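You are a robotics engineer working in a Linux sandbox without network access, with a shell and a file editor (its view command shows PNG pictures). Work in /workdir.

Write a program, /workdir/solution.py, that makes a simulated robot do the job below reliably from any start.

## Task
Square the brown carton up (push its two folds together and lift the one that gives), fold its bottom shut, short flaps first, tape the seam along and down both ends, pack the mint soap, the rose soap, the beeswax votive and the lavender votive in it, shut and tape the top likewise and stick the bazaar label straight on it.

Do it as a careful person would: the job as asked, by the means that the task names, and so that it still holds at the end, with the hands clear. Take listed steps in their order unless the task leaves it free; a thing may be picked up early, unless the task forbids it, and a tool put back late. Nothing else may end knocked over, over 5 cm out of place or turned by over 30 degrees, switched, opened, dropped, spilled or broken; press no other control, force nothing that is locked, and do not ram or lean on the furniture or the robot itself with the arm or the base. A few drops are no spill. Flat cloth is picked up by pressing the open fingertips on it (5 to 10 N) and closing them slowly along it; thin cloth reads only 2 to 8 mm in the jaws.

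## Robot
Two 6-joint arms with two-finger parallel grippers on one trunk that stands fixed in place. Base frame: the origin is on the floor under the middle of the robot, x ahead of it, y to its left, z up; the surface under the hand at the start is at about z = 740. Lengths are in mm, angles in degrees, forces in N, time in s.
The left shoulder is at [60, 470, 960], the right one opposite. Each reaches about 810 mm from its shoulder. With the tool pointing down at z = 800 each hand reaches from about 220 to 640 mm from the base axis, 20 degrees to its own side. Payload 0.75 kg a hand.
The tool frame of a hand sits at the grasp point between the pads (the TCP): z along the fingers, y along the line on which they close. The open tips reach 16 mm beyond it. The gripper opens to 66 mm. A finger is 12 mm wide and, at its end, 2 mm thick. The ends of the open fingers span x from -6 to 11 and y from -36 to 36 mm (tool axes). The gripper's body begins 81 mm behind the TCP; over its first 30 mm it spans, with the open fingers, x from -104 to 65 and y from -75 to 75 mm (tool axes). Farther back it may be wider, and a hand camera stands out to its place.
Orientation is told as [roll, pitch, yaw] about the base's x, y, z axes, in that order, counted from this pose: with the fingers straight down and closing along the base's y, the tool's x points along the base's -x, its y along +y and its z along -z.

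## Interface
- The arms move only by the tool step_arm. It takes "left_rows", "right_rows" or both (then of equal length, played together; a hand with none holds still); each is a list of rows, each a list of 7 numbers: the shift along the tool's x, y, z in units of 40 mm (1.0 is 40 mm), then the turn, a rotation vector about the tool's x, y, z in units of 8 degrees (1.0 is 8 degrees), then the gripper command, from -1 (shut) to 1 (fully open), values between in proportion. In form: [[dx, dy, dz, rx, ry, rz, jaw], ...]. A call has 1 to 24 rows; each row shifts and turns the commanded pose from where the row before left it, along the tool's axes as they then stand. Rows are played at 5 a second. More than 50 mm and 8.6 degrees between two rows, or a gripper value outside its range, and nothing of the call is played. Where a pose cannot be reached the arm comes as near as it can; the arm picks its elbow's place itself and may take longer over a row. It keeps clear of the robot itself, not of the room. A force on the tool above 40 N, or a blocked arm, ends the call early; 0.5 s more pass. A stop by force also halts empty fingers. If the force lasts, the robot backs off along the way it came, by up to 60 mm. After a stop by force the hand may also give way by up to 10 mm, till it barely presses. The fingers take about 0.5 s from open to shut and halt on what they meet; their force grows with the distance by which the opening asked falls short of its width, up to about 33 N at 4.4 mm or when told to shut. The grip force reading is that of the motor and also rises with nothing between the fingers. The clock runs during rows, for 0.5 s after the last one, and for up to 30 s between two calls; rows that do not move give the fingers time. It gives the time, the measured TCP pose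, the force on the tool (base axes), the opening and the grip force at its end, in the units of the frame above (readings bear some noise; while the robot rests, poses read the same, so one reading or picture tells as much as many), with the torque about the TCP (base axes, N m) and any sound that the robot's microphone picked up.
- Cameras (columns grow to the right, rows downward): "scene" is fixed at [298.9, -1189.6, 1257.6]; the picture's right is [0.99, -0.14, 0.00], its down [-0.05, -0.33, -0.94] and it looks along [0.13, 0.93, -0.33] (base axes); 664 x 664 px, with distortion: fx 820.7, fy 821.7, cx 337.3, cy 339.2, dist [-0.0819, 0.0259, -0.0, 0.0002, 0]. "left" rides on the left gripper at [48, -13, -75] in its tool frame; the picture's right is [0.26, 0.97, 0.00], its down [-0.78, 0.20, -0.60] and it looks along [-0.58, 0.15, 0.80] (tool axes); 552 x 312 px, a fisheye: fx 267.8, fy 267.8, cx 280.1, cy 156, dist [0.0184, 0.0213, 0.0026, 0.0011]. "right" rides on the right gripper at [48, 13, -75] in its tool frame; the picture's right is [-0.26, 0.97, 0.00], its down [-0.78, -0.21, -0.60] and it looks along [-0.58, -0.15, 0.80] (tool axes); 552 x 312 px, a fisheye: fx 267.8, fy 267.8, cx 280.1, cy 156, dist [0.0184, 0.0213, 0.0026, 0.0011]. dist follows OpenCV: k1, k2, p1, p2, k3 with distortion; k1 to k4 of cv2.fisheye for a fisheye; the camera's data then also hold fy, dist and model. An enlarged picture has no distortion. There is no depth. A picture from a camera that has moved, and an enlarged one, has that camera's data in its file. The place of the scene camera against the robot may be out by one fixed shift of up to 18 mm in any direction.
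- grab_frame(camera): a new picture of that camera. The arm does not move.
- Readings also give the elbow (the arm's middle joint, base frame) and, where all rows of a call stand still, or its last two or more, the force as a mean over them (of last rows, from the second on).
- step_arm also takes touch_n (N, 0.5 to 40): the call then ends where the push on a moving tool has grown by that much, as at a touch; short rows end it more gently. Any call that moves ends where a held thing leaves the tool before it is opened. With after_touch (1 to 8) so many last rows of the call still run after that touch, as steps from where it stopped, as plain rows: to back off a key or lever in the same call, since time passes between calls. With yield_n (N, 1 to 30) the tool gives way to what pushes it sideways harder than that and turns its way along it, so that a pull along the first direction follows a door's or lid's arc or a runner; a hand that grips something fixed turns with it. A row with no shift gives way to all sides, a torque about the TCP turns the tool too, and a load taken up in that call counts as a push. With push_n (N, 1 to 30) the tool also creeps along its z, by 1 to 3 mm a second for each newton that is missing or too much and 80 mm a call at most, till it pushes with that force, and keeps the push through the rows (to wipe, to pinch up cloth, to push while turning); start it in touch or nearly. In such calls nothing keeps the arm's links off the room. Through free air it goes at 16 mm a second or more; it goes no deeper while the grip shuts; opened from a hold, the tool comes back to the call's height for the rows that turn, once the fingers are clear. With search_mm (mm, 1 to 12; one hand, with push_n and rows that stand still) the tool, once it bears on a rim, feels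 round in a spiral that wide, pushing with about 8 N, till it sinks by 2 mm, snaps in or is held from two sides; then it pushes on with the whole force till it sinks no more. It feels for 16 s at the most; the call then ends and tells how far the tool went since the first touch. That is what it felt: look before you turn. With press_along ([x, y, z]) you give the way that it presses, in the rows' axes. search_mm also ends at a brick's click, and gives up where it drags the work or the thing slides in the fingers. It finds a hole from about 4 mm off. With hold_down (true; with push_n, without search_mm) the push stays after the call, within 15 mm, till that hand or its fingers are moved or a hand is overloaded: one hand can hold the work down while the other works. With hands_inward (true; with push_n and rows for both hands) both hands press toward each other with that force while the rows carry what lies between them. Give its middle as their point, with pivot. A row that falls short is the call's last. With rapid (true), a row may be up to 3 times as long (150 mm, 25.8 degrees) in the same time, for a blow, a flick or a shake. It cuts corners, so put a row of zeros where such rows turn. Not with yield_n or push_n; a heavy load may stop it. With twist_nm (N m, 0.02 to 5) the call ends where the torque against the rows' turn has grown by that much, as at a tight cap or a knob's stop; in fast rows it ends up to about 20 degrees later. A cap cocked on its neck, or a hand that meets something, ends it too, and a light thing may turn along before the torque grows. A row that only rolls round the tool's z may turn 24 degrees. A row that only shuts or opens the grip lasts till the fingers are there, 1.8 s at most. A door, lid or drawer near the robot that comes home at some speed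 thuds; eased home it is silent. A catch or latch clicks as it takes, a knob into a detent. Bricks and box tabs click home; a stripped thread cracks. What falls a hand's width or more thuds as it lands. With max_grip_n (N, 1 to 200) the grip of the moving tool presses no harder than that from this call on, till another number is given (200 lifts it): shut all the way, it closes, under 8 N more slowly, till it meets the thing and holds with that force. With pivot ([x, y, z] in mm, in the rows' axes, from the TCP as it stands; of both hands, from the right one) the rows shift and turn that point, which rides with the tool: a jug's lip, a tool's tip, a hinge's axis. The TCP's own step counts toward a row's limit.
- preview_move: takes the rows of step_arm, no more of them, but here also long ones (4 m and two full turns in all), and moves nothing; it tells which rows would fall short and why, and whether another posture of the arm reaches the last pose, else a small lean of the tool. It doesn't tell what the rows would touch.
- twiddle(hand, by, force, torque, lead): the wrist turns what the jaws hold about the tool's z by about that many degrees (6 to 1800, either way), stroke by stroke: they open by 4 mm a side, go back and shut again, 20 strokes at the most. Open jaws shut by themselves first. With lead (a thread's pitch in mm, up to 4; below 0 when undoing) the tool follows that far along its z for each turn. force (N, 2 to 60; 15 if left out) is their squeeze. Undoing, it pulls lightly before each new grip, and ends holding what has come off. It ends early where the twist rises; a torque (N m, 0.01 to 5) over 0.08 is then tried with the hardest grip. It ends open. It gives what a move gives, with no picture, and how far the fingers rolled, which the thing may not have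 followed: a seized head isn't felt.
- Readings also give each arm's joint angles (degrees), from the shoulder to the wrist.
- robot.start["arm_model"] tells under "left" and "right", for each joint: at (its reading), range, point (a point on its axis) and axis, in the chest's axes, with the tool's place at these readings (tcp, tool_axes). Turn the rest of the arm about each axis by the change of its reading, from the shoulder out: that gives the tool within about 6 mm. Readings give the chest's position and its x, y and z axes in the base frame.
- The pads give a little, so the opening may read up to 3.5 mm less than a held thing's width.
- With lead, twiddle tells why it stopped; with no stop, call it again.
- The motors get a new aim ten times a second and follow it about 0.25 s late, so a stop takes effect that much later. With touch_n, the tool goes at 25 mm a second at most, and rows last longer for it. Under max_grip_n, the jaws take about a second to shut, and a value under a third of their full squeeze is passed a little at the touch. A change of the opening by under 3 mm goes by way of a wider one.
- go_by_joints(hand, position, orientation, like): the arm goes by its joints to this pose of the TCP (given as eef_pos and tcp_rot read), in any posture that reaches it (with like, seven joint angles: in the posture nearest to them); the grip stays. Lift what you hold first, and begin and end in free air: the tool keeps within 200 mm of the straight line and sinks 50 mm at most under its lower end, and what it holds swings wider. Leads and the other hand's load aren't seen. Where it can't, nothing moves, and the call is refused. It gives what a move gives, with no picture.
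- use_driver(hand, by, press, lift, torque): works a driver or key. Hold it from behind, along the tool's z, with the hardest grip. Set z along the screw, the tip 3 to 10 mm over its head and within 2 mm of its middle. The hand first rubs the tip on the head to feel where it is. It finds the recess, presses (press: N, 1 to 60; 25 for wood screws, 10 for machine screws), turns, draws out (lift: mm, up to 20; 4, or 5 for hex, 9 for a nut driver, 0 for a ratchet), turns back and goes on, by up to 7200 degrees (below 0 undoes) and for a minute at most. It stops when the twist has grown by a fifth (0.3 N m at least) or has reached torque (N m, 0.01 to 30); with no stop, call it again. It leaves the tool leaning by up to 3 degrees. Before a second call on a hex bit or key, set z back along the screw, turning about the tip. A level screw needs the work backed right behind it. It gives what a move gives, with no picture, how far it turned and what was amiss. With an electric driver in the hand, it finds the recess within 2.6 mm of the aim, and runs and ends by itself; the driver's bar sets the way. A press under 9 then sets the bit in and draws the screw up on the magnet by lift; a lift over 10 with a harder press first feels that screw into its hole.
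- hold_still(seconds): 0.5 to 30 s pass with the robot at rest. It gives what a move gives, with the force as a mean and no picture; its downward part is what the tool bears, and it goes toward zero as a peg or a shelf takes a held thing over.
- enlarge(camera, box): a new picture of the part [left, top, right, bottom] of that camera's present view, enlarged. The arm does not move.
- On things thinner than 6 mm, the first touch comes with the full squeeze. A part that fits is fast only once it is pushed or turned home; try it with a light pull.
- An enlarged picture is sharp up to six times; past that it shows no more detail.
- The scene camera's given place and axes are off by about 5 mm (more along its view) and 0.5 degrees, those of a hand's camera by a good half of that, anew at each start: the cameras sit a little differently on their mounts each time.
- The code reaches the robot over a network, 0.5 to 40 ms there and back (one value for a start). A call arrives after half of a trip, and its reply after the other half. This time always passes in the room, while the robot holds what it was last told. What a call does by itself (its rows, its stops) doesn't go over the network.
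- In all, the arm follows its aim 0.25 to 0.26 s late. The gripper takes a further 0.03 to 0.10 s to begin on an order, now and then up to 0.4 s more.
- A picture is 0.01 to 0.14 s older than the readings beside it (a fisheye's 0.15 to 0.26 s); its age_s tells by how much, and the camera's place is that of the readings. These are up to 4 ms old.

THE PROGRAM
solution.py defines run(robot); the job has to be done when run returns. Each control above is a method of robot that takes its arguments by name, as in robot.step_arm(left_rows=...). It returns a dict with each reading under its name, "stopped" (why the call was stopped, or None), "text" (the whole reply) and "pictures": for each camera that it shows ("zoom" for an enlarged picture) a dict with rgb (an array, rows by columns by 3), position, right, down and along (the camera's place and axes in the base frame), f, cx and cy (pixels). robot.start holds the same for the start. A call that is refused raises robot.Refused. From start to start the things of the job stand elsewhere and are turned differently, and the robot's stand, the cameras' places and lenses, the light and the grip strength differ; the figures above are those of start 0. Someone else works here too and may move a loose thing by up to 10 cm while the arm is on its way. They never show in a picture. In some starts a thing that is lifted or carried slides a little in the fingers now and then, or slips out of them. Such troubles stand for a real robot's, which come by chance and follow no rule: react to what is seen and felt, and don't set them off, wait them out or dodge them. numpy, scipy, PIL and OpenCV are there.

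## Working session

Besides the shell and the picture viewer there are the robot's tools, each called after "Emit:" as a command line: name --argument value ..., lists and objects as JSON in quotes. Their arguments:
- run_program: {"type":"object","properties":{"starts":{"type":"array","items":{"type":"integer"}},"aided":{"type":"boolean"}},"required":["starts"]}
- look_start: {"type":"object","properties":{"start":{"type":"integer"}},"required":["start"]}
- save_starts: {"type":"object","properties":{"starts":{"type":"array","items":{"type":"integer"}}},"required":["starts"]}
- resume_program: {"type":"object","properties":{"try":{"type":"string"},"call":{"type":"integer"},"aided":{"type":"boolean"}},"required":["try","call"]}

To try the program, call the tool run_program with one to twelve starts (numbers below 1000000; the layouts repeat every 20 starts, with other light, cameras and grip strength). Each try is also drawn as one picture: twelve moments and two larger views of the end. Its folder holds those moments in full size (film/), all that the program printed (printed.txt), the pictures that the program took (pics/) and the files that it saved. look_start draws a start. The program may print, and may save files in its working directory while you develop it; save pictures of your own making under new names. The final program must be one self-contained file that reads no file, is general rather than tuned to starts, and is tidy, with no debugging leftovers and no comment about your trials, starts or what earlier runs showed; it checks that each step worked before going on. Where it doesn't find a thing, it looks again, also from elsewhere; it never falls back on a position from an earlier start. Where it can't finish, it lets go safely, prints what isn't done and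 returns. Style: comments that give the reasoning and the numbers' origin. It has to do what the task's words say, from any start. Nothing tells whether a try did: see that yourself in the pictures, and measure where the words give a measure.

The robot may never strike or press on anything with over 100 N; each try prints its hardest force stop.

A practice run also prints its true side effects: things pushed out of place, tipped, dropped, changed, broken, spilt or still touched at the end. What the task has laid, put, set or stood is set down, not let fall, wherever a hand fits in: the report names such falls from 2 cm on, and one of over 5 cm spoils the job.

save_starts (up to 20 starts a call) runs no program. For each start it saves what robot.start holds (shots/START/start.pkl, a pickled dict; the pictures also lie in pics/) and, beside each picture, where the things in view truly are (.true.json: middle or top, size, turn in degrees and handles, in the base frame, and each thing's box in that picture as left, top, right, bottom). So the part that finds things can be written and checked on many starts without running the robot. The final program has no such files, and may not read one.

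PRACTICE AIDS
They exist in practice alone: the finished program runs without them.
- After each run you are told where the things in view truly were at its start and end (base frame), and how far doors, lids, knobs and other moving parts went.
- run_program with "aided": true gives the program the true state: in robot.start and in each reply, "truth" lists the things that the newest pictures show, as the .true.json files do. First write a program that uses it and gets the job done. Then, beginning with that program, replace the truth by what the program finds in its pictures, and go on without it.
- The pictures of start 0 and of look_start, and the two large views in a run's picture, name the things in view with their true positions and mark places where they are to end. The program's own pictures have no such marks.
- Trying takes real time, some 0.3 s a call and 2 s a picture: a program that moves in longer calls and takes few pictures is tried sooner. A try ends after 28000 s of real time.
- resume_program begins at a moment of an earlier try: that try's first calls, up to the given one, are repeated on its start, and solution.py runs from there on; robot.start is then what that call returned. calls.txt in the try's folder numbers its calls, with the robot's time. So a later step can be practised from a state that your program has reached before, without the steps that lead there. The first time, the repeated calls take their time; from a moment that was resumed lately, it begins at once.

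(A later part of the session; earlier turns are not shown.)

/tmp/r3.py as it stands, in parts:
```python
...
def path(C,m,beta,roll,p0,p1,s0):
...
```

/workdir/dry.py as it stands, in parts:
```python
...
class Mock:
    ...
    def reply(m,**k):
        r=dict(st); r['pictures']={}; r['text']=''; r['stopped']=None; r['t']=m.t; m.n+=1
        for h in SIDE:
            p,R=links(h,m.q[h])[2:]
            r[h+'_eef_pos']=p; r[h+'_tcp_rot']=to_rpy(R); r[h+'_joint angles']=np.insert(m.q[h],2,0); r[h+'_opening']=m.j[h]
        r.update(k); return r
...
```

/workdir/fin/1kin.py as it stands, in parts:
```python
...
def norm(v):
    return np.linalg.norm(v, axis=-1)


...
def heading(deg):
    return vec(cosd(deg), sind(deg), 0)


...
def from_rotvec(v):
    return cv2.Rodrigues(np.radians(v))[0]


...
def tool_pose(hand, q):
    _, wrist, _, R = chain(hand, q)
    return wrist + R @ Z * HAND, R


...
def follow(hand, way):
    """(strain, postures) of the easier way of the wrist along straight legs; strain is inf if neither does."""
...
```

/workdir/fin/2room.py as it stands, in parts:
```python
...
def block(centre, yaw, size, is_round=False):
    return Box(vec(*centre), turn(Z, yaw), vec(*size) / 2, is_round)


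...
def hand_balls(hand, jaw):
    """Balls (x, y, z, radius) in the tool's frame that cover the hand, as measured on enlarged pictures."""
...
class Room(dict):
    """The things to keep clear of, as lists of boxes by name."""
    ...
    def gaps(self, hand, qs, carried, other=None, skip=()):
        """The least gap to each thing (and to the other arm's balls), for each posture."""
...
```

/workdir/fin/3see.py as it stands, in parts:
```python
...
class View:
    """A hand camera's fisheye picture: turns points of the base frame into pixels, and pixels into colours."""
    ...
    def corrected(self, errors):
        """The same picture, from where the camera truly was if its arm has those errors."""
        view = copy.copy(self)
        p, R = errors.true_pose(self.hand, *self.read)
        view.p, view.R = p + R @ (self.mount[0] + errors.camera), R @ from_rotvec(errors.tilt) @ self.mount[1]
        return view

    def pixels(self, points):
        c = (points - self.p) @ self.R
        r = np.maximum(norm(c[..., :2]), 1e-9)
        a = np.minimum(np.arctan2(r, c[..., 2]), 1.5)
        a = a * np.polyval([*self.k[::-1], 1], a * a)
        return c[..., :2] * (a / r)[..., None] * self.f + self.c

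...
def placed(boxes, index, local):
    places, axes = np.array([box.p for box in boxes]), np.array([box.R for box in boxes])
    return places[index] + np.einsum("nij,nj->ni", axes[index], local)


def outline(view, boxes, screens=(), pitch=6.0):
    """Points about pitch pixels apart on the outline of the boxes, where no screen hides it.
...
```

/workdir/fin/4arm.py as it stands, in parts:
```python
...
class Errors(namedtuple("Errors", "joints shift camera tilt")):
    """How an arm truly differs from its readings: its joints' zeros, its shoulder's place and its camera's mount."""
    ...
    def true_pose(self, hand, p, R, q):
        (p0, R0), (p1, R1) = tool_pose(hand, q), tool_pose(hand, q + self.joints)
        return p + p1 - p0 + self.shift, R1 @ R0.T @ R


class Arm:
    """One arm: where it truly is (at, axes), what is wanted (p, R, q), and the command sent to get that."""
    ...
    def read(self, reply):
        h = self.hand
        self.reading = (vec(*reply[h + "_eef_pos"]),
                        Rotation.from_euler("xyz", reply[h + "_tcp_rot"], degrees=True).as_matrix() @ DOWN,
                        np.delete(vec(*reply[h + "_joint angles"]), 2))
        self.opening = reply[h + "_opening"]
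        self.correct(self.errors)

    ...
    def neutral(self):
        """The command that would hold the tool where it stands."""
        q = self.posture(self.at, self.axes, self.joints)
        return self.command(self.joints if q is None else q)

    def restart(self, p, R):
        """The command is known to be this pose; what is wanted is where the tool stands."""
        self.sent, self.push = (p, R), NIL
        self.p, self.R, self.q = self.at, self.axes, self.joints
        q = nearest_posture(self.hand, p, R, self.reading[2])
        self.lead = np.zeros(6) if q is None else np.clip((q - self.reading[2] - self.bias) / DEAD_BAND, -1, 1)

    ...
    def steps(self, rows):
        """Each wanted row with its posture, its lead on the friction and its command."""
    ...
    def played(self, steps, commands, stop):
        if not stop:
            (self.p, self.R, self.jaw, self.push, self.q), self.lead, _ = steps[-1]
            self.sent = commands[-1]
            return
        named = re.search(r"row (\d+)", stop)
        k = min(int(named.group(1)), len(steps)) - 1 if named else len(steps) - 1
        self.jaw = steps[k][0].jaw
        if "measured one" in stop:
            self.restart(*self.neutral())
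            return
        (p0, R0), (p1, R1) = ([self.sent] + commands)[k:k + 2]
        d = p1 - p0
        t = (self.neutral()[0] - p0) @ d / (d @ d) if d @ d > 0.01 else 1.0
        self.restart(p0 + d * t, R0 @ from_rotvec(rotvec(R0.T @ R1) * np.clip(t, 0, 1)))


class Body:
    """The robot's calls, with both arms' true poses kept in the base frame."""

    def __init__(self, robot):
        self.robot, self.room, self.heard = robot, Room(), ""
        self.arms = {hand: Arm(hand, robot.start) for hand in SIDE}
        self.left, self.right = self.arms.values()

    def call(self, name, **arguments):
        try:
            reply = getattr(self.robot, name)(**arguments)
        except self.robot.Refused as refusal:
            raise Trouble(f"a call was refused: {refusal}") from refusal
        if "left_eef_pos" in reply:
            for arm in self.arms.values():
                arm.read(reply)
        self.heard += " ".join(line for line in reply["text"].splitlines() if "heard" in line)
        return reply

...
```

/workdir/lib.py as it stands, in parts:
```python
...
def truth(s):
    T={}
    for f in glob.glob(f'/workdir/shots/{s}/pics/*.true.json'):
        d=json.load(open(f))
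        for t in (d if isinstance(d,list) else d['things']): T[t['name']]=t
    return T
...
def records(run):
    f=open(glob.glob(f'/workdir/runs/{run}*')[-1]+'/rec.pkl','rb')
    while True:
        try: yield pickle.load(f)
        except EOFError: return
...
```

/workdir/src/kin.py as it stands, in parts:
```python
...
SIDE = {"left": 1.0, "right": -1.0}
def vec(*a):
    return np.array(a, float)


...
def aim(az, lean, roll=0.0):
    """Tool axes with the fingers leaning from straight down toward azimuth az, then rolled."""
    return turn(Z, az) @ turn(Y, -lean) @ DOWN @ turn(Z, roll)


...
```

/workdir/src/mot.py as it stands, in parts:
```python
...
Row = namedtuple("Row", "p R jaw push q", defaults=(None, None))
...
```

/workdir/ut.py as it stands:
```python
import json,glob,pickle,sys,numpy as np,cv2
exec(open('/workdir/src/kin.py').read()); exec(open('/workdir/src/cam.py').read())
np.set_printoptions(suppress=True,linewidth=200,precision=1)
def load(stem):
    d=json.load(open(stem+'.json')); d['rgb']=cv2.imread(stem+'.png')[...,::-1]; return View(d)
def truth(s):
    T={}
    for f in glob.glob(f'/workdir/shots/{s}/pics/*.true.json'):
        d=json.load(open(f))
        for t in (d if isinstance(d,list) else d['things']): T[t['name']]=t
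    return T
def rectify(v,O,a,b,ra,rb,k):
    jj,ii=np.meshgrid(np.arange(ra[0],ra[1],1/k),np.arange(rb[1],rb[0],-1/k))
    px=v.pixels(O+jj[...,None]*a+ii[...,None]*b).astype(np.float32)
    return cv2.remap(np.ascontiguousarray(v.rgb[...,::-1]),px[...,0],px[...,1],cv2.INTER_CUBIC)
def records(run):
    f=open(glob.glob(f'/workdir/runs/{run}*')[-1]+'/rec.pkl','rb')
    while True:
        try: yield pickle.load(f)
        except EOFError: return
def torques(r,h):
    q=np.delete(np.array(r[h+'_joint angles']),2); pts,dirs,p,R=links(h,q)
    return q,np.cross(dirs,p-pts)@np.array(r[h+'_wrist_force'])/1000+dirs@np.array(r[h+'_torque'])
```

View /workdir/start0/pics/000_scene.png

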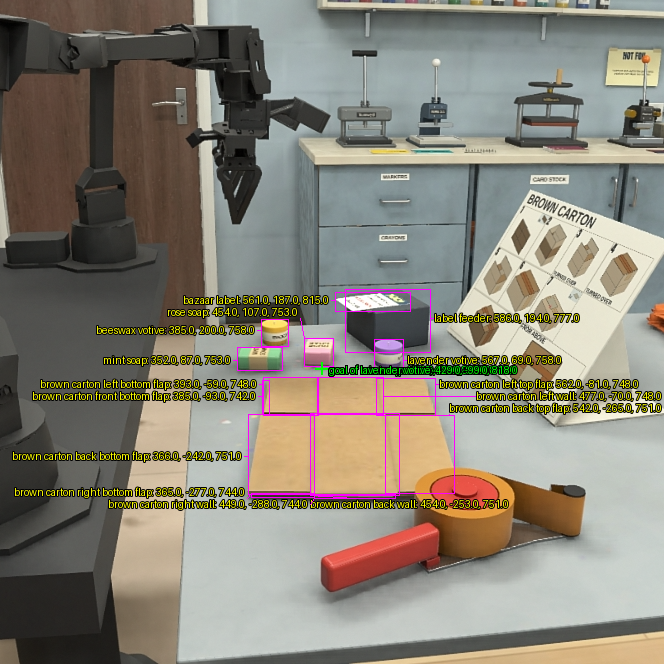

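```bash
cd /workdir; cat > /tmp/a.py <<'E'
import sys; sys.path.insert(0,'/workdir')
from lib import *
st=pickle.load(open('shots/0/start.pkl','rb')); print(st.keys()); print({k:v for k,v in st['pictures']['left'].items() if k!='rgb'})
T=truth(0)
for n in ('brown carton','brown carton left wall','brown carton left top flap','brown carton inside','red tape gun','bazaar label','label feeder','mint soap'): print(T[n])
print(list(T))
for s in range(20):
    T=truth(s); az=T['brown carton inside']['yaw'] if 'brown carton inside' in T else T['brown carton']['yaw']; u=heading(az); c=np.array(T['brown carton back wall']['centre'])-u*75
    f=lambda n:'%d,%d,%d'%(*T[n]['centre'][:2],T[n]['yaw']) if n in T else '-'
    print(s,'C %d,%d,%d'%(*c[:2],az),'G',f('red tape gun'),'F',f('label feeder'),'|',*[f(n) for n in ('mint soap','rose soap','beeswax votive','lavender votive')])
n=0
for r in records('063'):
    if r[3].get('heard') or r[3].get('stopped'): print(r[0],r[3].get('heard'),r[3].get('stopped')); 
print(r[3].keys())
E
python3 /tmp/a.py; cat /tmp/c7.py; cat exp.py; ls runs | tail -5; cat dry.py
```

```text
dict_keys(['stopped', 'text', 't', 'left_eef_pos', 'left_tcp_rot', 'left_wrist_force', 'left_torque', 'left_opening', 'left_gripper_force', 'left_joint angles', 'left_elbow', 'right_eef_pos', 'right_tcp_rot', 'right_wrist_force', 'right_torque', 'right_opening', 'right_gripper_force', 'right_joint angles', 'right_elbow', 'chest position', 'chest axes', 'pictures', 'arm_model'])
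{'position': array([ 267.4,  146.6, 1103.3]), 'right': array([-0.3,  1. ,  0. ]), 'down': array([0.8, 0.2, 0.6]), 'along': array([ 0.6,  0.2, -0.8]), 'f': 267.8, 'cx': 280.1, 'cy': 156.0, 'fy': 267.8, 'dist': array([0., 0., 0., 0.]), 'model': 'fisheye', 'age_s': 0.208}
import sys; sys.path.insert(0,'/workdir')
from lib import *
import time
np.set_printoptions(precision=2)
def flat2(F,az,g):
    u=heading(az); P=lambda a,z:vec(*(F+u*a)[:2],z); tilt=turn(Z,az)@turn(Y,-2); e,w=g[0],g[1]
    return [Box(P(110,741.7),turn(Z,az),vec(110+e,126+w,1.7)),Box(P(295,744.3),tilt,vec(75+e,122+w,1.7)),Box(P(75,748),tilt,vec(75+e,122+w,1.7)),Box(P(260,750.7),turn(Z,az),vec(110+e,126+w,1.7))]
for run in sys.argv[2:]:
    st,out=caldata(run); T={}
    for h,p,r in out: T.update({t['name']:t for t in r['truth']})
    az=T['brown carton inside']['yaw']; F=np.array(T['brown carton back wall']['centre'])-heading(az)*260
    blind={h:cv2.dilate((np.array([p['rgb'] for hh,p,r in out if hh==h]).max((0,3))<150).astype(np.uint8),np.ones((3,3)))>0 for h in SIDE}
    names=[n for n in COLOURS if n in T]; D=[]
    for h,pic,r in out:
        v=View(pic); v.blind=blind[h]; p,R=np.array(r[h+'_eef_pos']),from_rpy(r[h+'_tcp_rot']); q=nearest_posture(h,p,R,np.delete(r[h+'_joint angles'],2))
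        D.append((h,v,q,R.T@(v.p-p),R.T@v.R,{n:colour(v,n) for n in names+['carton']}))
    def cam(d,x):
        h,v,q,mp,mR,_=d; a=x[:19] if h=='left' else x[19:38]; pts,_,p,R=links(h,q+a[:6]); w=copy.copy(v); B=from_rotvec(vec(a[15],a[16],0))
        p=p+unit(pts[2]-pts[1])*a[17]+unit(pts[3]-pts[2])*a[18]
        p=pts[0]+B@(p-pts[0])+a[12:15]; R=B@R; w.p=p+R@(mp+a[6:9]); w.R=R@from_rotvec(a[9:12])@mR; return w
    def things(x):
        G={'carton':(flat2(F+vec(x[38],x[39],0),az+x[40],x[41:43]),[])}; G.update({n:good_boxes(n,np.array(T[n]['centre']),T[n]['yaw']) for n in names}); return G
    def model(x):
        G=things(x); return [(w,d[5][n],G[n][0],G[n][1]+[b for m in G if m!=n and m!='carton' for b in G[m][0]+G[m][1]]) for d in D for w in [cam(d,x)] for n in G]
    for mode in sys.argv[1].split(','):
        arm=[1.5,.7,.7,3,2,3]+[2.5]*3+[.4]*3+[5 if 'b' in mode else .01]*3+[1 if 't' in mode else .01]*2+[4 if 'l' in mode else .01]*2; t0=time.time()
        x,share,n,cov=fit(model,np.zeros(43),arm*2+[1,1,.4,2,2],reaches=(24,10,5,3),pitch=8)
        res=[]
        for d in D:
            G=things(x); w0=cam(d,x)
            def one(y):
                w=copy.copy(w0); w.R=w0.R@from_rotvec(y); return [(w,d[5][n],G[n][0],G[n][1]) for n in G]
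            res.append(fit(one,np.zeros(3),[1]*3,reaches=(4,3))[0])
        print(run,mode,'share %.3f'%share,n,'rot res',np.std(res,0),'geo',x[38:],round(time.time()-t0)); print('  L',x[:19]); print('  R',x[19:38])
def run(robot):
    b=Dev(robot); b.world(); rng=np.random.default_rng(5); out=[]
    b.room['all']=block((600,0,790),0,(800,1400,100)); b.room['card']=block((850,0,900),0,(330,1400,400))
    def shot(h):
        r=b.call('grab_frame',camera=h); out.append((h,r['pictures'][h],{k:x for k,x in r.items() if k not in('pictures','arm_model')}))
    for h in SIDE: shot(h)
    for h in SIDE:
        o='right' if h=='left' else 'left'; s=SIDE[h]
        b.go(o,vec(230,-s*430,1120),aim(s*20,40,0)); n=0
        while n<18:
            p=vec(rng.uniform(280,560),s*rng.uniform(-230,300),rng.uniform(870,1030)); R=aim(rng.uniform(-180,180),rng.uniform(0,75),(0,90,-90,180,0,0)[n%6]+rng.uniform(-20,20))
            c=p+R@vec(48,0,-75); d=R@vec(-.58,.15*s,.8)
            if d@unit(vec(520,-30,770)-c)<cosd(28): continue
            strain,q=best_posture(h,[(p,R),(p,R)])
            if q is None or strain>.6 or min(g.min() for g in b.room.gaps(h,q,b.arms[h].balls(),b.other(h)).values())<15: continue
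            try: b.go(h,p,R,like=q,speed=250)
            except Trouble: continue
            b.move(h,(None,),(None,)); shot(h); n+=1
    pickle.dump((robot.start,out),open('cal.pkl','wb'))
062_start13
063_start13
064_start13
065_start13
065_start4
"""dry.py START: runs solution.py on a kinematic mock (no contacts) to catch reach errors."""
import sys,os,pickle,runpy,numpy as np
from ut import *
s=int(sys.argv[1]); st=pickle.load(open(f'/workdir/shots/{s}/start.pkl','rb')); st['truth']=list(truth(s).values())
st['truth'].append(dict(name='red tape gun',centre=[504,-451,769],yaw=10,tilt=0,handles=[]))
for t in st['truth']:
    if os.environ.get('T') and t['name'] in eval(os.environ['T']): t['centre']=eval(os.environ['T'])[t['name']]
st['truth'].append(dict(name='brown carton',centre=[460,-40,742],yaw=-90,tilt=0))
if len(sys.argv)>3:
    T={t['name']:t for t in st['truth']}
    for n,name,kw,r in records(sys.argv[2]):
        if n<=int(sys.argv[3]):
            T.update({t['name']:t for t in r.get('truth') or []}); st.update({k:x for k,x in r.items() if k!='truth'})
    st['truth']=list(T.values())
os.makedirs('/tmp/dry',exist_ok=True); os.chdir('/tmp/dry')
G=runpy.run_path('/workdir/solution.py'); G=G['run'].__globals__
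class Mock:
    class Refused(Exception): pass
    def __init__(m):
        m.start=st; m.t=0; m.n=0
        m.q={h:np.delete(np.array(st[h+'_joint angles']),2) for h in SIDE}
        m.c={h:links(h,m.q[h]+G['SAG'])[2:] for h in SIDE}; m.j={h:st[h+'_opening'] for h in SIDE}
    def reply(m,**k):
        r=dict(st); r['pictures']={}; r['text']=''; r['stopped']=None; r['t']=m.t; m.n+=1
        for h in SIDE:
            p,R=links(h,m.q[h])[2:]
            r[h+'_eef_pos']=p; r[h+'_tcp_rot']=to_rpy(R); r[h+'_joint angles']=np.insert(m.q[h],2,0); r[h+'_opening']=m.j[h]
        r.update(k); return r
    def step_arm(m,**k):
        for h in SIDE:
            for row in k.get(h+'_rows',[]):
                p,R=m.c[h]; m.c[h]=p+R@np.array(row[:3])*40,R@from_rotvec(np.array(row[3:6])*8); m.j[h]=(row[6]+1)*33
                q=G['nearest_posture'](h,*m.c[h],m.q[h])
                if q is not None: m.q[h]=q-G['SAG']
        m.t+=.5+.2*len(k.get('left_rows') or k.get('right_rows')); return m.reply()
    def go_by_joints(m,hand,position,orientation,like):
        m.c[hand]=np.array(position),from_rpy(orientation); m.q[hand]=np.delete(like,2); m.t+=3; return m.reply()
    def grab_frame(m,camera): return m.reply(pictures={camera:st['pictures'][camera]})
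    def enlarge(m,camera,box): return m.reply(pictures={'zoom':st['pictures'][camera]})
    def hold_still(m,seconds): return m.reply()
def feel(self,ways,reach,*a,**k):
    self.play({h:self.arms[h].plan([(self.arms[h].p+d*reach*.5,)],100,30) for h,d in ways.items()}); return set(ways)
G['Body'].feel=feel
m=Mock(); G['run'](m); print('dry ok',m.n,'calls',round(m.t),'s')Traceback (most recent call last):
  File "/tmp/a.py", line 5, in <module>
    for n in ('brown carton','brown carton left wall','brown carton left top flap','brown carton inside','red tape gun','bazaar label','label feeder','mint soap'): print(T[n])
                                                                                                                                                                          ~^^^
KeyError: 'brown carton'
```

```bash
cd /workdir; sed -i "s/: print(T\[n\])/: print(T.get(n))/; s/for n in ('brown carton',/for n in (/" /tmp/a.py; python3 /tmp/a.py | cut -c1-420
```

```text
dict_keys(['stopped', 'text', 't', 'left_eef_pos', 'left_tcp_rot', 'left_wrist_force', 'left_torque', 'left_opening', 'left_gripper_force', 'left_joint angles', 'left_elbow', 'right_eef_pos', 'right_tcp_rot', 'right_wrist_force', 'right_torque', 'right_opening', 'right_gripper_force', 'right_joint angles', 'right_elbow', 'chest position', 'chest axes', 'pictures', 'arm_model'])
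{'position': array([ 267.4,  146.6, 1103.3]), 'right': array([-0.3,  1. ,  0. ]), 'down': array([0.8, 0.2, 0.6]), 'along': array([ 0.6,  0.2, -0.8]), 'f': 267.8, 'cx': 280.1, 'cy': 156.0, 'fy': 267.8, 'dist': array([0., 0., 0., 0.]), 'model': 'fisheye', 'age_s': 0.208}
{'name': 'brown carton left wall', 'centre': [477.0, -70.0, 748.0], 'moves': 'turns', 'axis': [-0.99, 0.13, 0.0], 'pivot': [468.0, -144.0, 749.0], 'now': 2.0, 'shut_open': [90.0, 0.0], 'box': [75, 57, 117, 83]}
{'name': 'brown carton left top flap', 'centre': [562.0, -81.0, 748.0], 'handles': [[591.0, -84.0, 748.0]], 'moves': 'turns', 'axis': [0.13, 0.99, -0.03], 'pivot': [524.0, -76.0, 748.0], 'now': 0.0, 'shut_open': [90.0, 0.0]}
{'name': 'brown carton inside', 'top': [429.0, -99.0, 818.0], 'size': [208.0, 138.0], 'yaw': -97.0}
None
{'name': 'bazaar label', 'centre': [561.0, 187.0, 815.0], 'size': [76.0, 114.0, 0.0], 'yaw': -75.0, 'tilt': 0, 'foot_top_z': [814.0, 816.0], 'box': [221, 181, 276, 236]}
{'name': 'label feeder', 'centre': [586.0, 194.0, 777.0], 'size': [120.0, 118.0, 75.0], 'yaw': -75.0, 'tilt': 0, 'foot_top_z': [740.0, 815.0], 'box': [210, 168, 290, 245]}
{'name': 'mint soap', 'centre': [352.0, 87.0, 753.0], 'size': [46.0, 70.0, 26.0], 'yaw': 80.0, 'tilt': 0, 'foot_top_z': [740.0, 766.0], 'box': [192, 14, 246, 79]}
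['mint soap', 'brown carton inside', 'rose soap', 'beeswax votive', 'lavender votive', 'bazaar label', 'brown carton back bottom flap', 'brown carton front bottom flap', 'brown carton left bottom flap', 'brown carton right bottom flap', 'brown carton back wall', 'brown carton left wall', 'brown carton right wall', 'label feeder', 'brown carton back top flap', 'brown carton left top flap']
0 C 463,-178,-97 G - F 586,194,-75 | 352,87,80 454,107,168 385,200,64 567,69,111
1 C 372,-221,-97 G - F 597,119,-86 | 339,46,58 600,-125,38 461,15,168 427,91,20
2 C 463,-211,-109 G - F - | 350,62,69 384,198,153 492,93,-67 605,75,20
3 C 490,-291,-56 G - F - | 624,-140,-44 412,90,178 340,112,-119 480,-2,153
4 C 434,-254,-81 G - F - | 400,5,-169 498,144,17 362,176,75 588,-55,166
5 C 427,-244,-91 G - F 599,108,-99 | 305,54,81 446,185,91 422,37,-78 557,-18,31
6 C 460,-275,-90 G - F 651,70,-90 | 486,-53,-88 516,127,97 319,124,-165 343,-8,25
7 C 438,-212,-78 G - F 560,94,-101 | 397,140,-68 605,219,108 394,236,-138 431,33,-157
8 C 486,-193,-65 G - F - | 392,204,61 517,201,-69 393,113,-170 483,77,166
9 C 349,-317,-87 G - F 612,-44,-85 | 367,30,-105 467,64,93 345,120,-22 355,-53,12
10 C 434,-221,-93 G - F 593,125,-90 | 297,37,89 410,147,34 550,10,175 460,52,46
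11 C 492,-221,-62 G - F 569,148,-96 | 301,-13,81 318,83,-128 417,96,5 491,15,-50
12 C 460,-175,-90 G - F 651,170,-90 | 523,79,117 494,236,-41 345,150,126 619,51,103
13 C 460,-125,-90 G - F 651,220,-90 | 413,246,-174 516,263,-86 401,97,82 643,102,173
14 C 497,-202,-82 G - F - | 468,55,26 546,148,175 348,116,92 439,173,180
15 C 463,-312,-34 G - F 626,-75,-99 | 321,-82,-178 332,4,-114 333,92,117 470,17,130
16 C 379,-127,-85 G - F 677,159,-89 | 372,142,148 482,272,-118 394,234,-167 544,163,50
17 C 402,-153,-80 G - F 618,212,-71 | 576,30,157 450,274,-162 380,184,60 396,111,-87
18 C 397,-225,-86 G - F - | 375,32,33 478,136,-128 554,19,-124 617,-90,57
19 C 500,-295,-105 G - F - | 351,-91,123 468,143,-95 357,83,157 434,30,81
dict_keys(['stopped', 'text', 'taken', 'truth'])
```

```bash
cd /workdir; cat > /tmp/a.py <<'E'
import sys; sys.path.insert(0,'/workdir')
from lib import *
import collections
C=collections.Counter(); H=collections.Counter()
for d in sorted(glob.glob('runs/0[3-6]*')):
    try:
        for r in records(d[5:]):
            if r[3].get('heard'): H[repr(r[3]['heard'])]+=1
            if r[3].get('stopped'): C[r[3]['stopped']]+=1
            if 'left_eef_pos' in r[3]: last=r
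    except Exception as e: pass
print(H); 
for k,v in list(C.items())[:12]: print(v,k)
print(last[3].keys()); print(last[3]['text'][:600])
T={}
for r in records('065_start4'):
    for t in r[3].get('truth') or []: T[t['name']]=t
print(T.get('red tape gun')); print(list(T))
E
python3 /tmp/a.py | cut -c1-700; ls runs/065_start4 runs/065_start4/pics | head -30; cat lay.py
```

```text
Counter({"'rip'": 30, "'rip, rip'": 7, "'rip, rip, rip'": 4, "'snap'": 4, "'snap, rip, rip, rip'": 1, "'snap, rip'": 1})
1 stopped in row 3 (right hand): the force on the tool passed its limit at 45 N (the readings are from after the stop); the commanded pose is now the measured one
2 stopped in row 3 (right hand): the held thing left the tool; the commanded pose is now the measured one
1 stopped in row 3 (left hand): the arm was blocked; the commanded pose is now the measured one
3 stopped in row 6 (right hand): the held thing left the tool; the commanded pose is now the measured one
1 stopped in row 6 (left hand): the arm was blocked; the commanded pose is now the measured one
1 stopped in row 5 (left hand): the arm was blocked; the commanded pose is now the measured one
dict_keys(['stopped', 'text', 't', 'left_eef_pos', 'left_tcp_rot', 'left_wrist_force', 'left_mean force', 'left_torque', 'left_opening', 'left_gripper_force', 'left_joint angles', 'left_elbow', 'right_eef_pos', 'right_tcp_rot', 'right_wrist_force', 'right_mean force', 'right_torque', 'right_opening', 'right_gripper_force', 'right_joint angles', 'right_elbow', "right joints allow a turn about the tool's z of", 'chest position', 'chest axes', 'truth'])
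t: 167.2
left_eef_pos: [228.7, 430.0, 1119.9]
left_tcp_rot: [0.3, -40.5, -20.2]
left_wrist_force: [0.6, -0.4, 0.5]
left_mean force: [0.1, -0.4, -0.13]
left_torque: [0.0, -0.02, -0.02]
left_opening: 65.9
left_gripper_force: 0.1
left_joint angles: [-4.8, -60.4, 0.0, 128.5, 16.2, 74.7, -23.9]
left_elbow: [-172.6, 453.3, 1160.9]
right_eef_pos: [293.4, 36.3, 951.6]
right_tcp_rot: [1.8, -8.7, -36.0]
right_wrist_force: [-6.0, -13.4, -2.7]
right_mean force: [-5.56, -14.89, -2.86]
right_torque: [0.07, 0.09, 0.06]
right_opening: 65.9
right_gripper_force: 0.0
right_joint angles: [68.4, 46.7, 0.0, 38.1, -
{'name': 'red tape gun', 'centre': [557.0, -495.0, 769.0], 'size': [307.0, 125.0, 58.0], 'yaw': 11.0, 'tilt': 0, 'foot_top_z': [740.0, 798.0], 'handles': [[469.0, -529.0, 769.0]]}
['brown carton', 'mint soap', 'brown carton inside', 'rose soap', 'beeswax votive', 'lavender votive', 'bazaar label', 'brown carton left bottom flap', 'brown carton front bottom flap', 'brown carton left wall', 'brown carton back bottom flap', 'brown carton back wall', 'brown carton right bottom flap', 'brown carton left top flap', 'brown carton front top flap', 'brown carton back top flap', 'label feeder', 'leaflet', 'red tape gun']
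runs/065_start4:
cal.pkl
calls.txt
film
film.png
log.txt
pics
printed.txt
rec.pkl
solution.py

runs/065_start4/pics:
000_left.json
000_left.png
000_right.json
000_right.png
000_scene.json
000_scene.png
001_left.json
001_left.png
002_right.json
002_right.png
007_left.json
007_left.png
010_left.json
010_left.png
014_left.json
014_left.png
017_left.json
017_left.png
import json,glob,pickle,numpy as np,cv2
exec(open('src/kin.py').read()); exec(open('src/cam.py').read())
def truth(s):
    T={}
    for f in glob.glob(f'shots/{s}/pics/*.true.json'):
        d=json.load(open(f))
        for t in (d if isinstance(d,list) else d['things']): T[t['name']]=t
    return T
if __name__=='__main__':
  ims=[]
  for s in range(20):
    T=truth(s); st=pickle.load(open(f'shots/{s}/start.pkl','rb')); v=View(st['pictures']['scene'])
    k=0.36; W,H=int(1150*k),int(720*k)
    jj,ii=np.meshgrid(np.arange(W),np.arange(H)); P=np.stack([880-ii/k,400-jj/k,np.full(ii.shape,745.)],-1)
    px=v.pixels(P).astype(np.float32); im=cv2.remap(v.rgb[...,::-1],px[...,0],px[...,1],cv2.INTER_LINEAR).copy()
    to=lambda p:(int((400-p[1])*k),int((880-p[0])*k))
    def rect(c,yaw,a,b,col):
        u=heading(yaw);w=heading(yaw+90);c=np.array(c,float)
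        cv2.polylines(im,[np.array([to(c+u*a/2*i+w*b/2*j) for i,j in((1,1),(1,-1),(-1,-1),(-1,1))])],True,col,1)
    for n,t in T.items():
        if 'size' in t and 'centre' in t and 'carton' not in n: rect(t['centre'],t['yaw'],*t['size'][:2],(0,0,255))
    t=T['brown carton inside']; u=heading(t['yaw']); 
    c=np.array(T['brown carton back wall']['centre'])-u*75; rect(c,t['yaw'],370,251,(255,0,0))
    cv2.putText(im,str(s),(3,18),0,.6,(0,255,255),2)
    for x in(300,400,500,600): cv2.circle(im,to((x,0)),2,(0,0,0),-1);cv2.circle(im,to((x,-470)),2,(0,0,0),-1)
    ims.append(im)
  cv2.imwrite('pics/a.png',np.vstack([np.hstack(ims[i:i+4]) for i in range(0,20,4)]))
```

```bash
cd /workdir; python3 - <<'E'
import re
s=open('fin/4arm.py').read()
a=s.index('        self.jaw = steps[k][0].jaw\n'); b=s.index('class Body')
s=s[:a]+'''        self.jaw = steps[k][0].jaw
        self.restart(*self.neutral())      # after a stop, the command is the measured pose


'''+s[b:]
s=s.replace('''        self.heard += " ".join(line for line in reply["text"].splitlines() if "heard" in line)\n''','''        self.heard += f"{reply.get('heard') or ''} "\n''')
open('fin/4arm.py','w').write(s)
E
grep -n "def restart" -A12 src/mot.py; grep -n "measured one" -B6 -A10 src/mot.py; grep -n "def settle" -A14 src/mot.py
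cat > flib.py <<'E'
import json,glob,pickle,sys,time,os
for f in sorted(glob.glob('/workdir/fin/*.py')): exec(compile(open(f).read(),f,'exec'))
np.set_printoptions(suppress=True,linewidth=200,precision=1)
def truth(s):
    T={}
    for f in glob.glob(f'/workdir/shots/{s}/pics/*.true.json'):
        d=json.load(open(f))
        for t in (d if isinstance(d,list) else d['things']): T[t['name']]=t
    return T
def draw(view,groups,k=1.0,pitch=4):
    im=cv2.resize(view.rgb[...,::-1],None,fx=k,fy=k,interpolation=cv2.INTER_CUBIC).copy()
    for boxes in groups:
        i,l,n=outline(view,boxes,(),pitch)
        if len(i):
            for p in view.pixels(placed(boxes,i,l)): cv2.circle(im,tuple(int(a) for a in ((p+.5)*k-.5)*8),6,(255,0,0),-1,cv2.LINE_AA,3)
    return im
def grid(ims,cols):
    ims=list(ims); ims+=[0*ims[0]]*(-len(ims)%cols); cv2.imwrite('/workdir/pics/a.png',np.vstack([np.hstack(ims[i:i+cols]) for i in range(0,len(ims),cols)]))
def records(run,name='rec.pkl'):
    f=open(sorted(glob.glob(f'/workdir/runs/{run}*'))[-1]+'/'+name,'rb')
    while True:
        try: yield pickle.load(f)
        except EOFError: return
E
python3 -c "
exec(open('flib.py').read())
st=pickle.load(open('shots/0/start.pkl','rb'))
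for h in SIDE:
    a=Arm(h,st); v=View(st['pictures'][h],h,*a.reading); print(v.mount[0],np.round(v.mount[1],3).tolist(), a.at-tool_pose(h,a.joints)[0])
"
```

```text
71:    def restart(self, p, R):
72-        """The command is known to be this pose; what is wanted is where the tool stands."""
73-        self.sent = (np.array(p, float), R)
74-        self.p, self.R, self.q = self.at.copy(), self.axes.copy(), self.joints.copy()
75-        q = nearest_posture(self.hand, *self.sent, self.joints)
76-        self.lead = np.zeros(6) if q is None else np.clip((q - self.joints - self.bias) / DEAD_BAND, -1, 1)
77-
78-    def resync(self):
79-        """After a move through free air: the command must be the one that leaves the tool here."""
80-        q = nearest_posture(self.hand, self.at, self.axes, self.joints)
81-        self.p, self.R, self.q = self.at.copy(), self.axes.copy(), self.joints.copy() if q is None else q
82-        self.sent = links(self.hand, self.q + self.bias + self.lead * DEAD_BAND)[2:]
83-
142-            self.p, self.R, self.q, self.lead, self.sent = (last[k] for k in ("p", "R", "q", "lead", "sent"))
143-            self.jaw, self.push = last["jaw"], last["push"]
144-            return
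145-        row = re.search(r"row (\d+)", stop)
146-        k = min(int(row.group(1)), len(steps)) - 1 if row else len(steps) - 1
147-        self.jaw = steps[k]["jaw"]
148:        if "measured one" in stop:
149-            return self.restart(*self.neutral())
150-        (p0, R0), (p1, R1) = self.sent if k == 0 else steps[k - 1]["sent"], steps[k]["sent"]
151-        d = p1 - p0
152-        t = np.dot(self.neutral()[0] - p0, d) / np.dot(d, d) if np.dot(d, d) > 0.01 else 1.0
153-        self.restart(p0 + d * t, R0 @ from_rotvec(rotvec(R0.T @ R1) * np.clip(t, 0, 1)))
154-
155-
156-class Body:
157-    """The robot's calls, with both arms' poses kept in the base frame."""
158-
228:    def settle(self, *hands, within=1.5):
229-        """In free air: takes out what is left between the wanted pose and the readings."""
230-        for _ in range(3):
231-            rows = {}
232-            for arm in (self.arms[h] for h in hands):
233-                if np.linalg.norm(arm.p - arm.at) > within:
234-                    error = arm.q - arm.joints
235-                    off = np.abs(error) > 0.12
236-                    # Only a joint that was pulled the right way and fell short shows a lasting load.
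237-                    arm.bias += np.where(off & (arm.lead * error > 0), np.clip(error, -1, 1), 0)
238-                    arm.lead = np.where(off, np.sign(error), arm.lead)
239-                    rows[arm.hand] = [Row(arm.p, arm.R, arm.jaw)]
240-            if not rows:
241-                return
242-            self.play(rows)
[ 48.2 -12.6 -74.5] [[0.255, -0.775, -0.578], [0.967, 0.203, 0.153], [-0.001, -0.598, 0.801]] [ 0.   0.6 -0.3]
[ 48.2  12.3 -75.3] [[-0.257, -0.774, -0.578], [0.966, -0.206, -0.153], [-0.001, -0.598, 0.801]] [-0.6 -0.2  0.3]
```

```bash
cd /workdir; cat > /tmp/design.py <<'E'
exec(open('/workdir/flib.py').read())
st=pickle.load(open('/workdir/shots/0/start.pkl','rb'))
room=Room(); room['all']=[block((600,0,785),0,(800,1400,90))]; room['card']=[block((855,0,900),0,(330,1400,400))]
marks=np.array([(320,-20,745),(560,-20,745),(320,-380,745),(560,-380,745),(440,-20,745),(320,-200,745),(560,-200,745),(440,-380,745),(350,90,770),(490,140,770),(570,0,770),(590,130,815),(450,-510,780),(550,-460,790)],float)
SP=np.array([1.5,.7,.7,3,2,3]+[4]*3+[2.5]*3+[.4]*3)
def lookpose(hand,target,az,lean,roll,dist):
    R=aim(az,lean,roll); return target-R@(vec(48,-13*SIDE[hand],-75)+vec(-.58,.15*SIDE[hand],.8)*dist),R
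rng=np.random.default_rng(0); POOL={}
for hand in SIDE:
    a=Arm(hand,st); v0=View(st['pictures'][hand],hand,*a.reading); pool=[]
    for T in [(440,-100),(470,60),(450,-300)]:
      for az,lean,roll,dist in product(range(-180,180,20),(0,15,30,45,60,75),(0,90,-90,180),(350,)):
        p,R=lookpose(hand,vec(*T,745),az,lean,roll,dist)
        if p[0]>560 or p[0]<230 or p[2]<870 or p[1]*SIDE[hand]<-230: continue
        strain,qs=follow(hand,[Row(p,R),Row(p,R)])
        if strain>.35 or qs[0,4]<0 or max(abs(qs[0,3]),abs(qs[0,5]))>140: continue
        q=qs[0]
        if min(g.min() for g in room.gaps(hand,q,hand_balls(hand,66)).values())<20: continue
        v=copy.copy(v0); v.read=(p,R,q); w=v.corrected(Errors.of(np.zeros(15))); px=w.pixels(marks)
        c=(marks-w.p)@w.R
        ok=(px[:,0]>8)&(px[:,0]<544)&(px[:,1]>8)&(px[:,1]<304)&(c[:,2]>0)&~((px[:,1]>165)&(np.abs(px[:,0]-280)<170)&(np.abs(px[:,0]-280)>60))&((w.p[2]-marks[:,2])>.4*norm(c))
        if ok.sum()<5: continue
        J=np.zeros((ok.sum()*2,30+2*len(marks))); o=0 if hand=='left' else 15
        for i in range(15): e=np.zeros(15); e[i]=SP[i]/50; J[:,o+i]=((v.corrected(Errors.of(e)).pixels(marks)-px)[ok]*50).ravel()
        for i in range(len(marks)):
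            for k in range(2): m=marks.copy(); m[i,k]+=.5; J[:,30+2*i+k]=((w.pixels(m)-px)[ok]*100).ravel()
        N=np.column_stack([((lambda u:(setattr(u,'R',w.R@from_rotvec(d*.15)),u)[1])(copy.copy(w)).pixels(marks)-px)[ok].ravel() for d in np.eye(3)])
        W=np.linalg.inv(N@N.T+np.eye(len(J))*.7**2)
        pool.append(((*T,az,lean,roll),q,J.T@W@J,ok))
    POOL[hand]=pool; print(hand,len(pool))
# working poses
G=[]
for hand in SIDE:
    n=0
    while n<60:
        p=vec(rng.uniform(320,560),rng.uniform(-330,-60) if rng.random()<.7 else rng.uniform(0,200) if hand=='left' else rng.uniform(-520,100),rng.uniform(770,950)); R=aim(rng.uniform(-180,180),rng.uniform(0,75),rng.choice([0,90,-90,180]))
        s,qs=follow(hand,[Row(p,R),Row(p,R)])
        if s>1: continue
        n+=1; J=np.zeros((3,30+2*len(marks))); o=0 if hand=='left' else 15
        for i in range(15): e=np.zeros(15); e[i]=SP[i]; J[:,o+i]=Errors.of(e).true_pose(hand,p,R,qs[0])[0]-p
        wts=np.exp(-(norm(marks-p)/150)**2); wts/=wts.sum()
        for k in range(2): J[k,30+k::2]=-50*wts
        G.append(J)
G=np.vstack(G); Q=G.T@G/(len(G)/3)
cost=lambda F:np.sqrt(np.trace(np.linalg.solve(F,Q)))
for N in (5,6,7,8):
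    sel={h:list(rng.choice(len(POOL[h]),N)) for h in SIDE}
    F=np.eye(len(Q))+sum(POOL[h][i][2] for h in SIDE for i in sel[h])
    for it in range(3):
        for h in SIDE:
            for k in range(N):
                F0=F-POOL[h][sel[h][k]][2]; sel[h][k]=int(np.argmin([cost(F0+P[2]) for P in POOL[h]])); F=F0+POOL[h][sel[h][k]][2]
    print(N,'rms',round(cost(F),2),'prior',cost(np.eye(len(Q))))
    if N in(6,7):
      for h in SIDE:
        for i in sorted(sel[h],key=lambda i:POOL[h][i][1][0]): P=POOL[h][i]; print('  ',h,P[0],P[1].round(),''.join('x' if o else '.' for o in P[3]))
E
python3 /tmp/design.py
```

```text
left 143
right 301
5 rms 1.22 prior 37.89436604625689
6 rms 1.07 prior 37.89436604625689
   left (470, 60, -100, 75, 180) [ 8. 43. 74. 76. 85. 63.] xx..xxx..xxx..
   left (440, -100, -60, 30, 90) [  36.   32.   79.   18.   43. -124.] .x..xxx.xxx...
   left (470, 60, -80, 45, -90) [ 41.  -0. 133.  71.  28.  -8.] xx..x.x.xxxx..
   left (450, -300, -80, 45, -90) [70. 54. 42. 10. 40. 75.] x.xx.xxx....xx
   left (470, 60, 60, 30, 90) [ 74.  48.  50. -22. 103.  43.] xx...x.xxxx...
   left (470, 60, 20, 75, 180) [ 82.  40.  80. -71.  93. -58.] xx.xx..x.xxx..
   right (450, -300, 60, 75, 180) [-32.  11. 133.  80.  79.  37.] xxxxx.xx..x..x
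   right (450, -300, 120, 15, 0) [  -8.   30.   78.   12.   82. -131.] ..xx.x.x....xx
   right (470, 60, 140, 45, 90) [ 26.  50.  49.  41. 100. -24.] x...x.x.xxxx..
   right (450, -300, 0, 45, 180) [  31.  -16.  130.  -43.   33. -118.] .x.x.xxxxxxxxx
   right (440, -100, 80, 45, 90) [ 38.  -9. 142.  72.  30. -12.] xxx.xxx.xx....
   right (450, -300, -100, 30, -90) [ 57.  36.  71. -11. 100.  68.] .xxxxx.x..x...
7 rms 0.98 prior 37.89436604625689
   left (470, 60, -100, 75, 180) [ 8. 43. 74. 76. 85. 63.] xx..xxx..xxx..
   left (440, -100, -60, 30, 90) [  36.   32.   79.   18.   43. -124.] .x..xxx.xxx...
   left (470, 60, -80, 45, -90) [ 41.  -0. 133.  71.  28.  -8.] xx..x.x.xxxx..
   left (470, 60, 0, 60, 180) [ 70.  15. 105. -71.  59. -70.] xxxxx.xxxxxxxx
   left (450, -300, -80, 45, -90) [70. 54. 42. 10. 40. 75.] x.xx.xxx....xx
   left (470, 60, 60, 30, 90) [ 74.  48.  50. -22. 103.  43.] xx...x.xxxx...
   left (470, 60, 20, 75, 180) [ 82.  40.  80. -71.  93. -58.] xx.xx..x.xxx..
   right (450, -300, 40, 75, 180) [-30.  -6. 158. 100.  68.  28.] xxxxx.xx..x..x
   right (450, -300, 120, 15, 0) [  -8.   30.   78.   12.   82. -131.] ..xx.x.x....xx
   right (450, -300, 40, 15, 0) [ 12. -27. 149.  10.  45. -34.] x.x..xxx....x.
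   right (470, 60, 140, 45, 90) [ 26.  50.  49.  41. 100. -24.] x...x.x.xxxx..
   right (450, -300, 0, 45, 180) [  31.  -16.  130.  -43.   33. -118.] .x.x.xxxxxxxxx
   right (450, -300, -100, 30, -90) [ 57.  36.  71. -11. 100.  68.] .xxxxx.x..x...
   right (440, -100, -40, 75, 180) [ 81.  56.  49. -65. 115. -65.] xxxxxxxx..xx..
8 rms 0.92 prior 37.89436604625689
```

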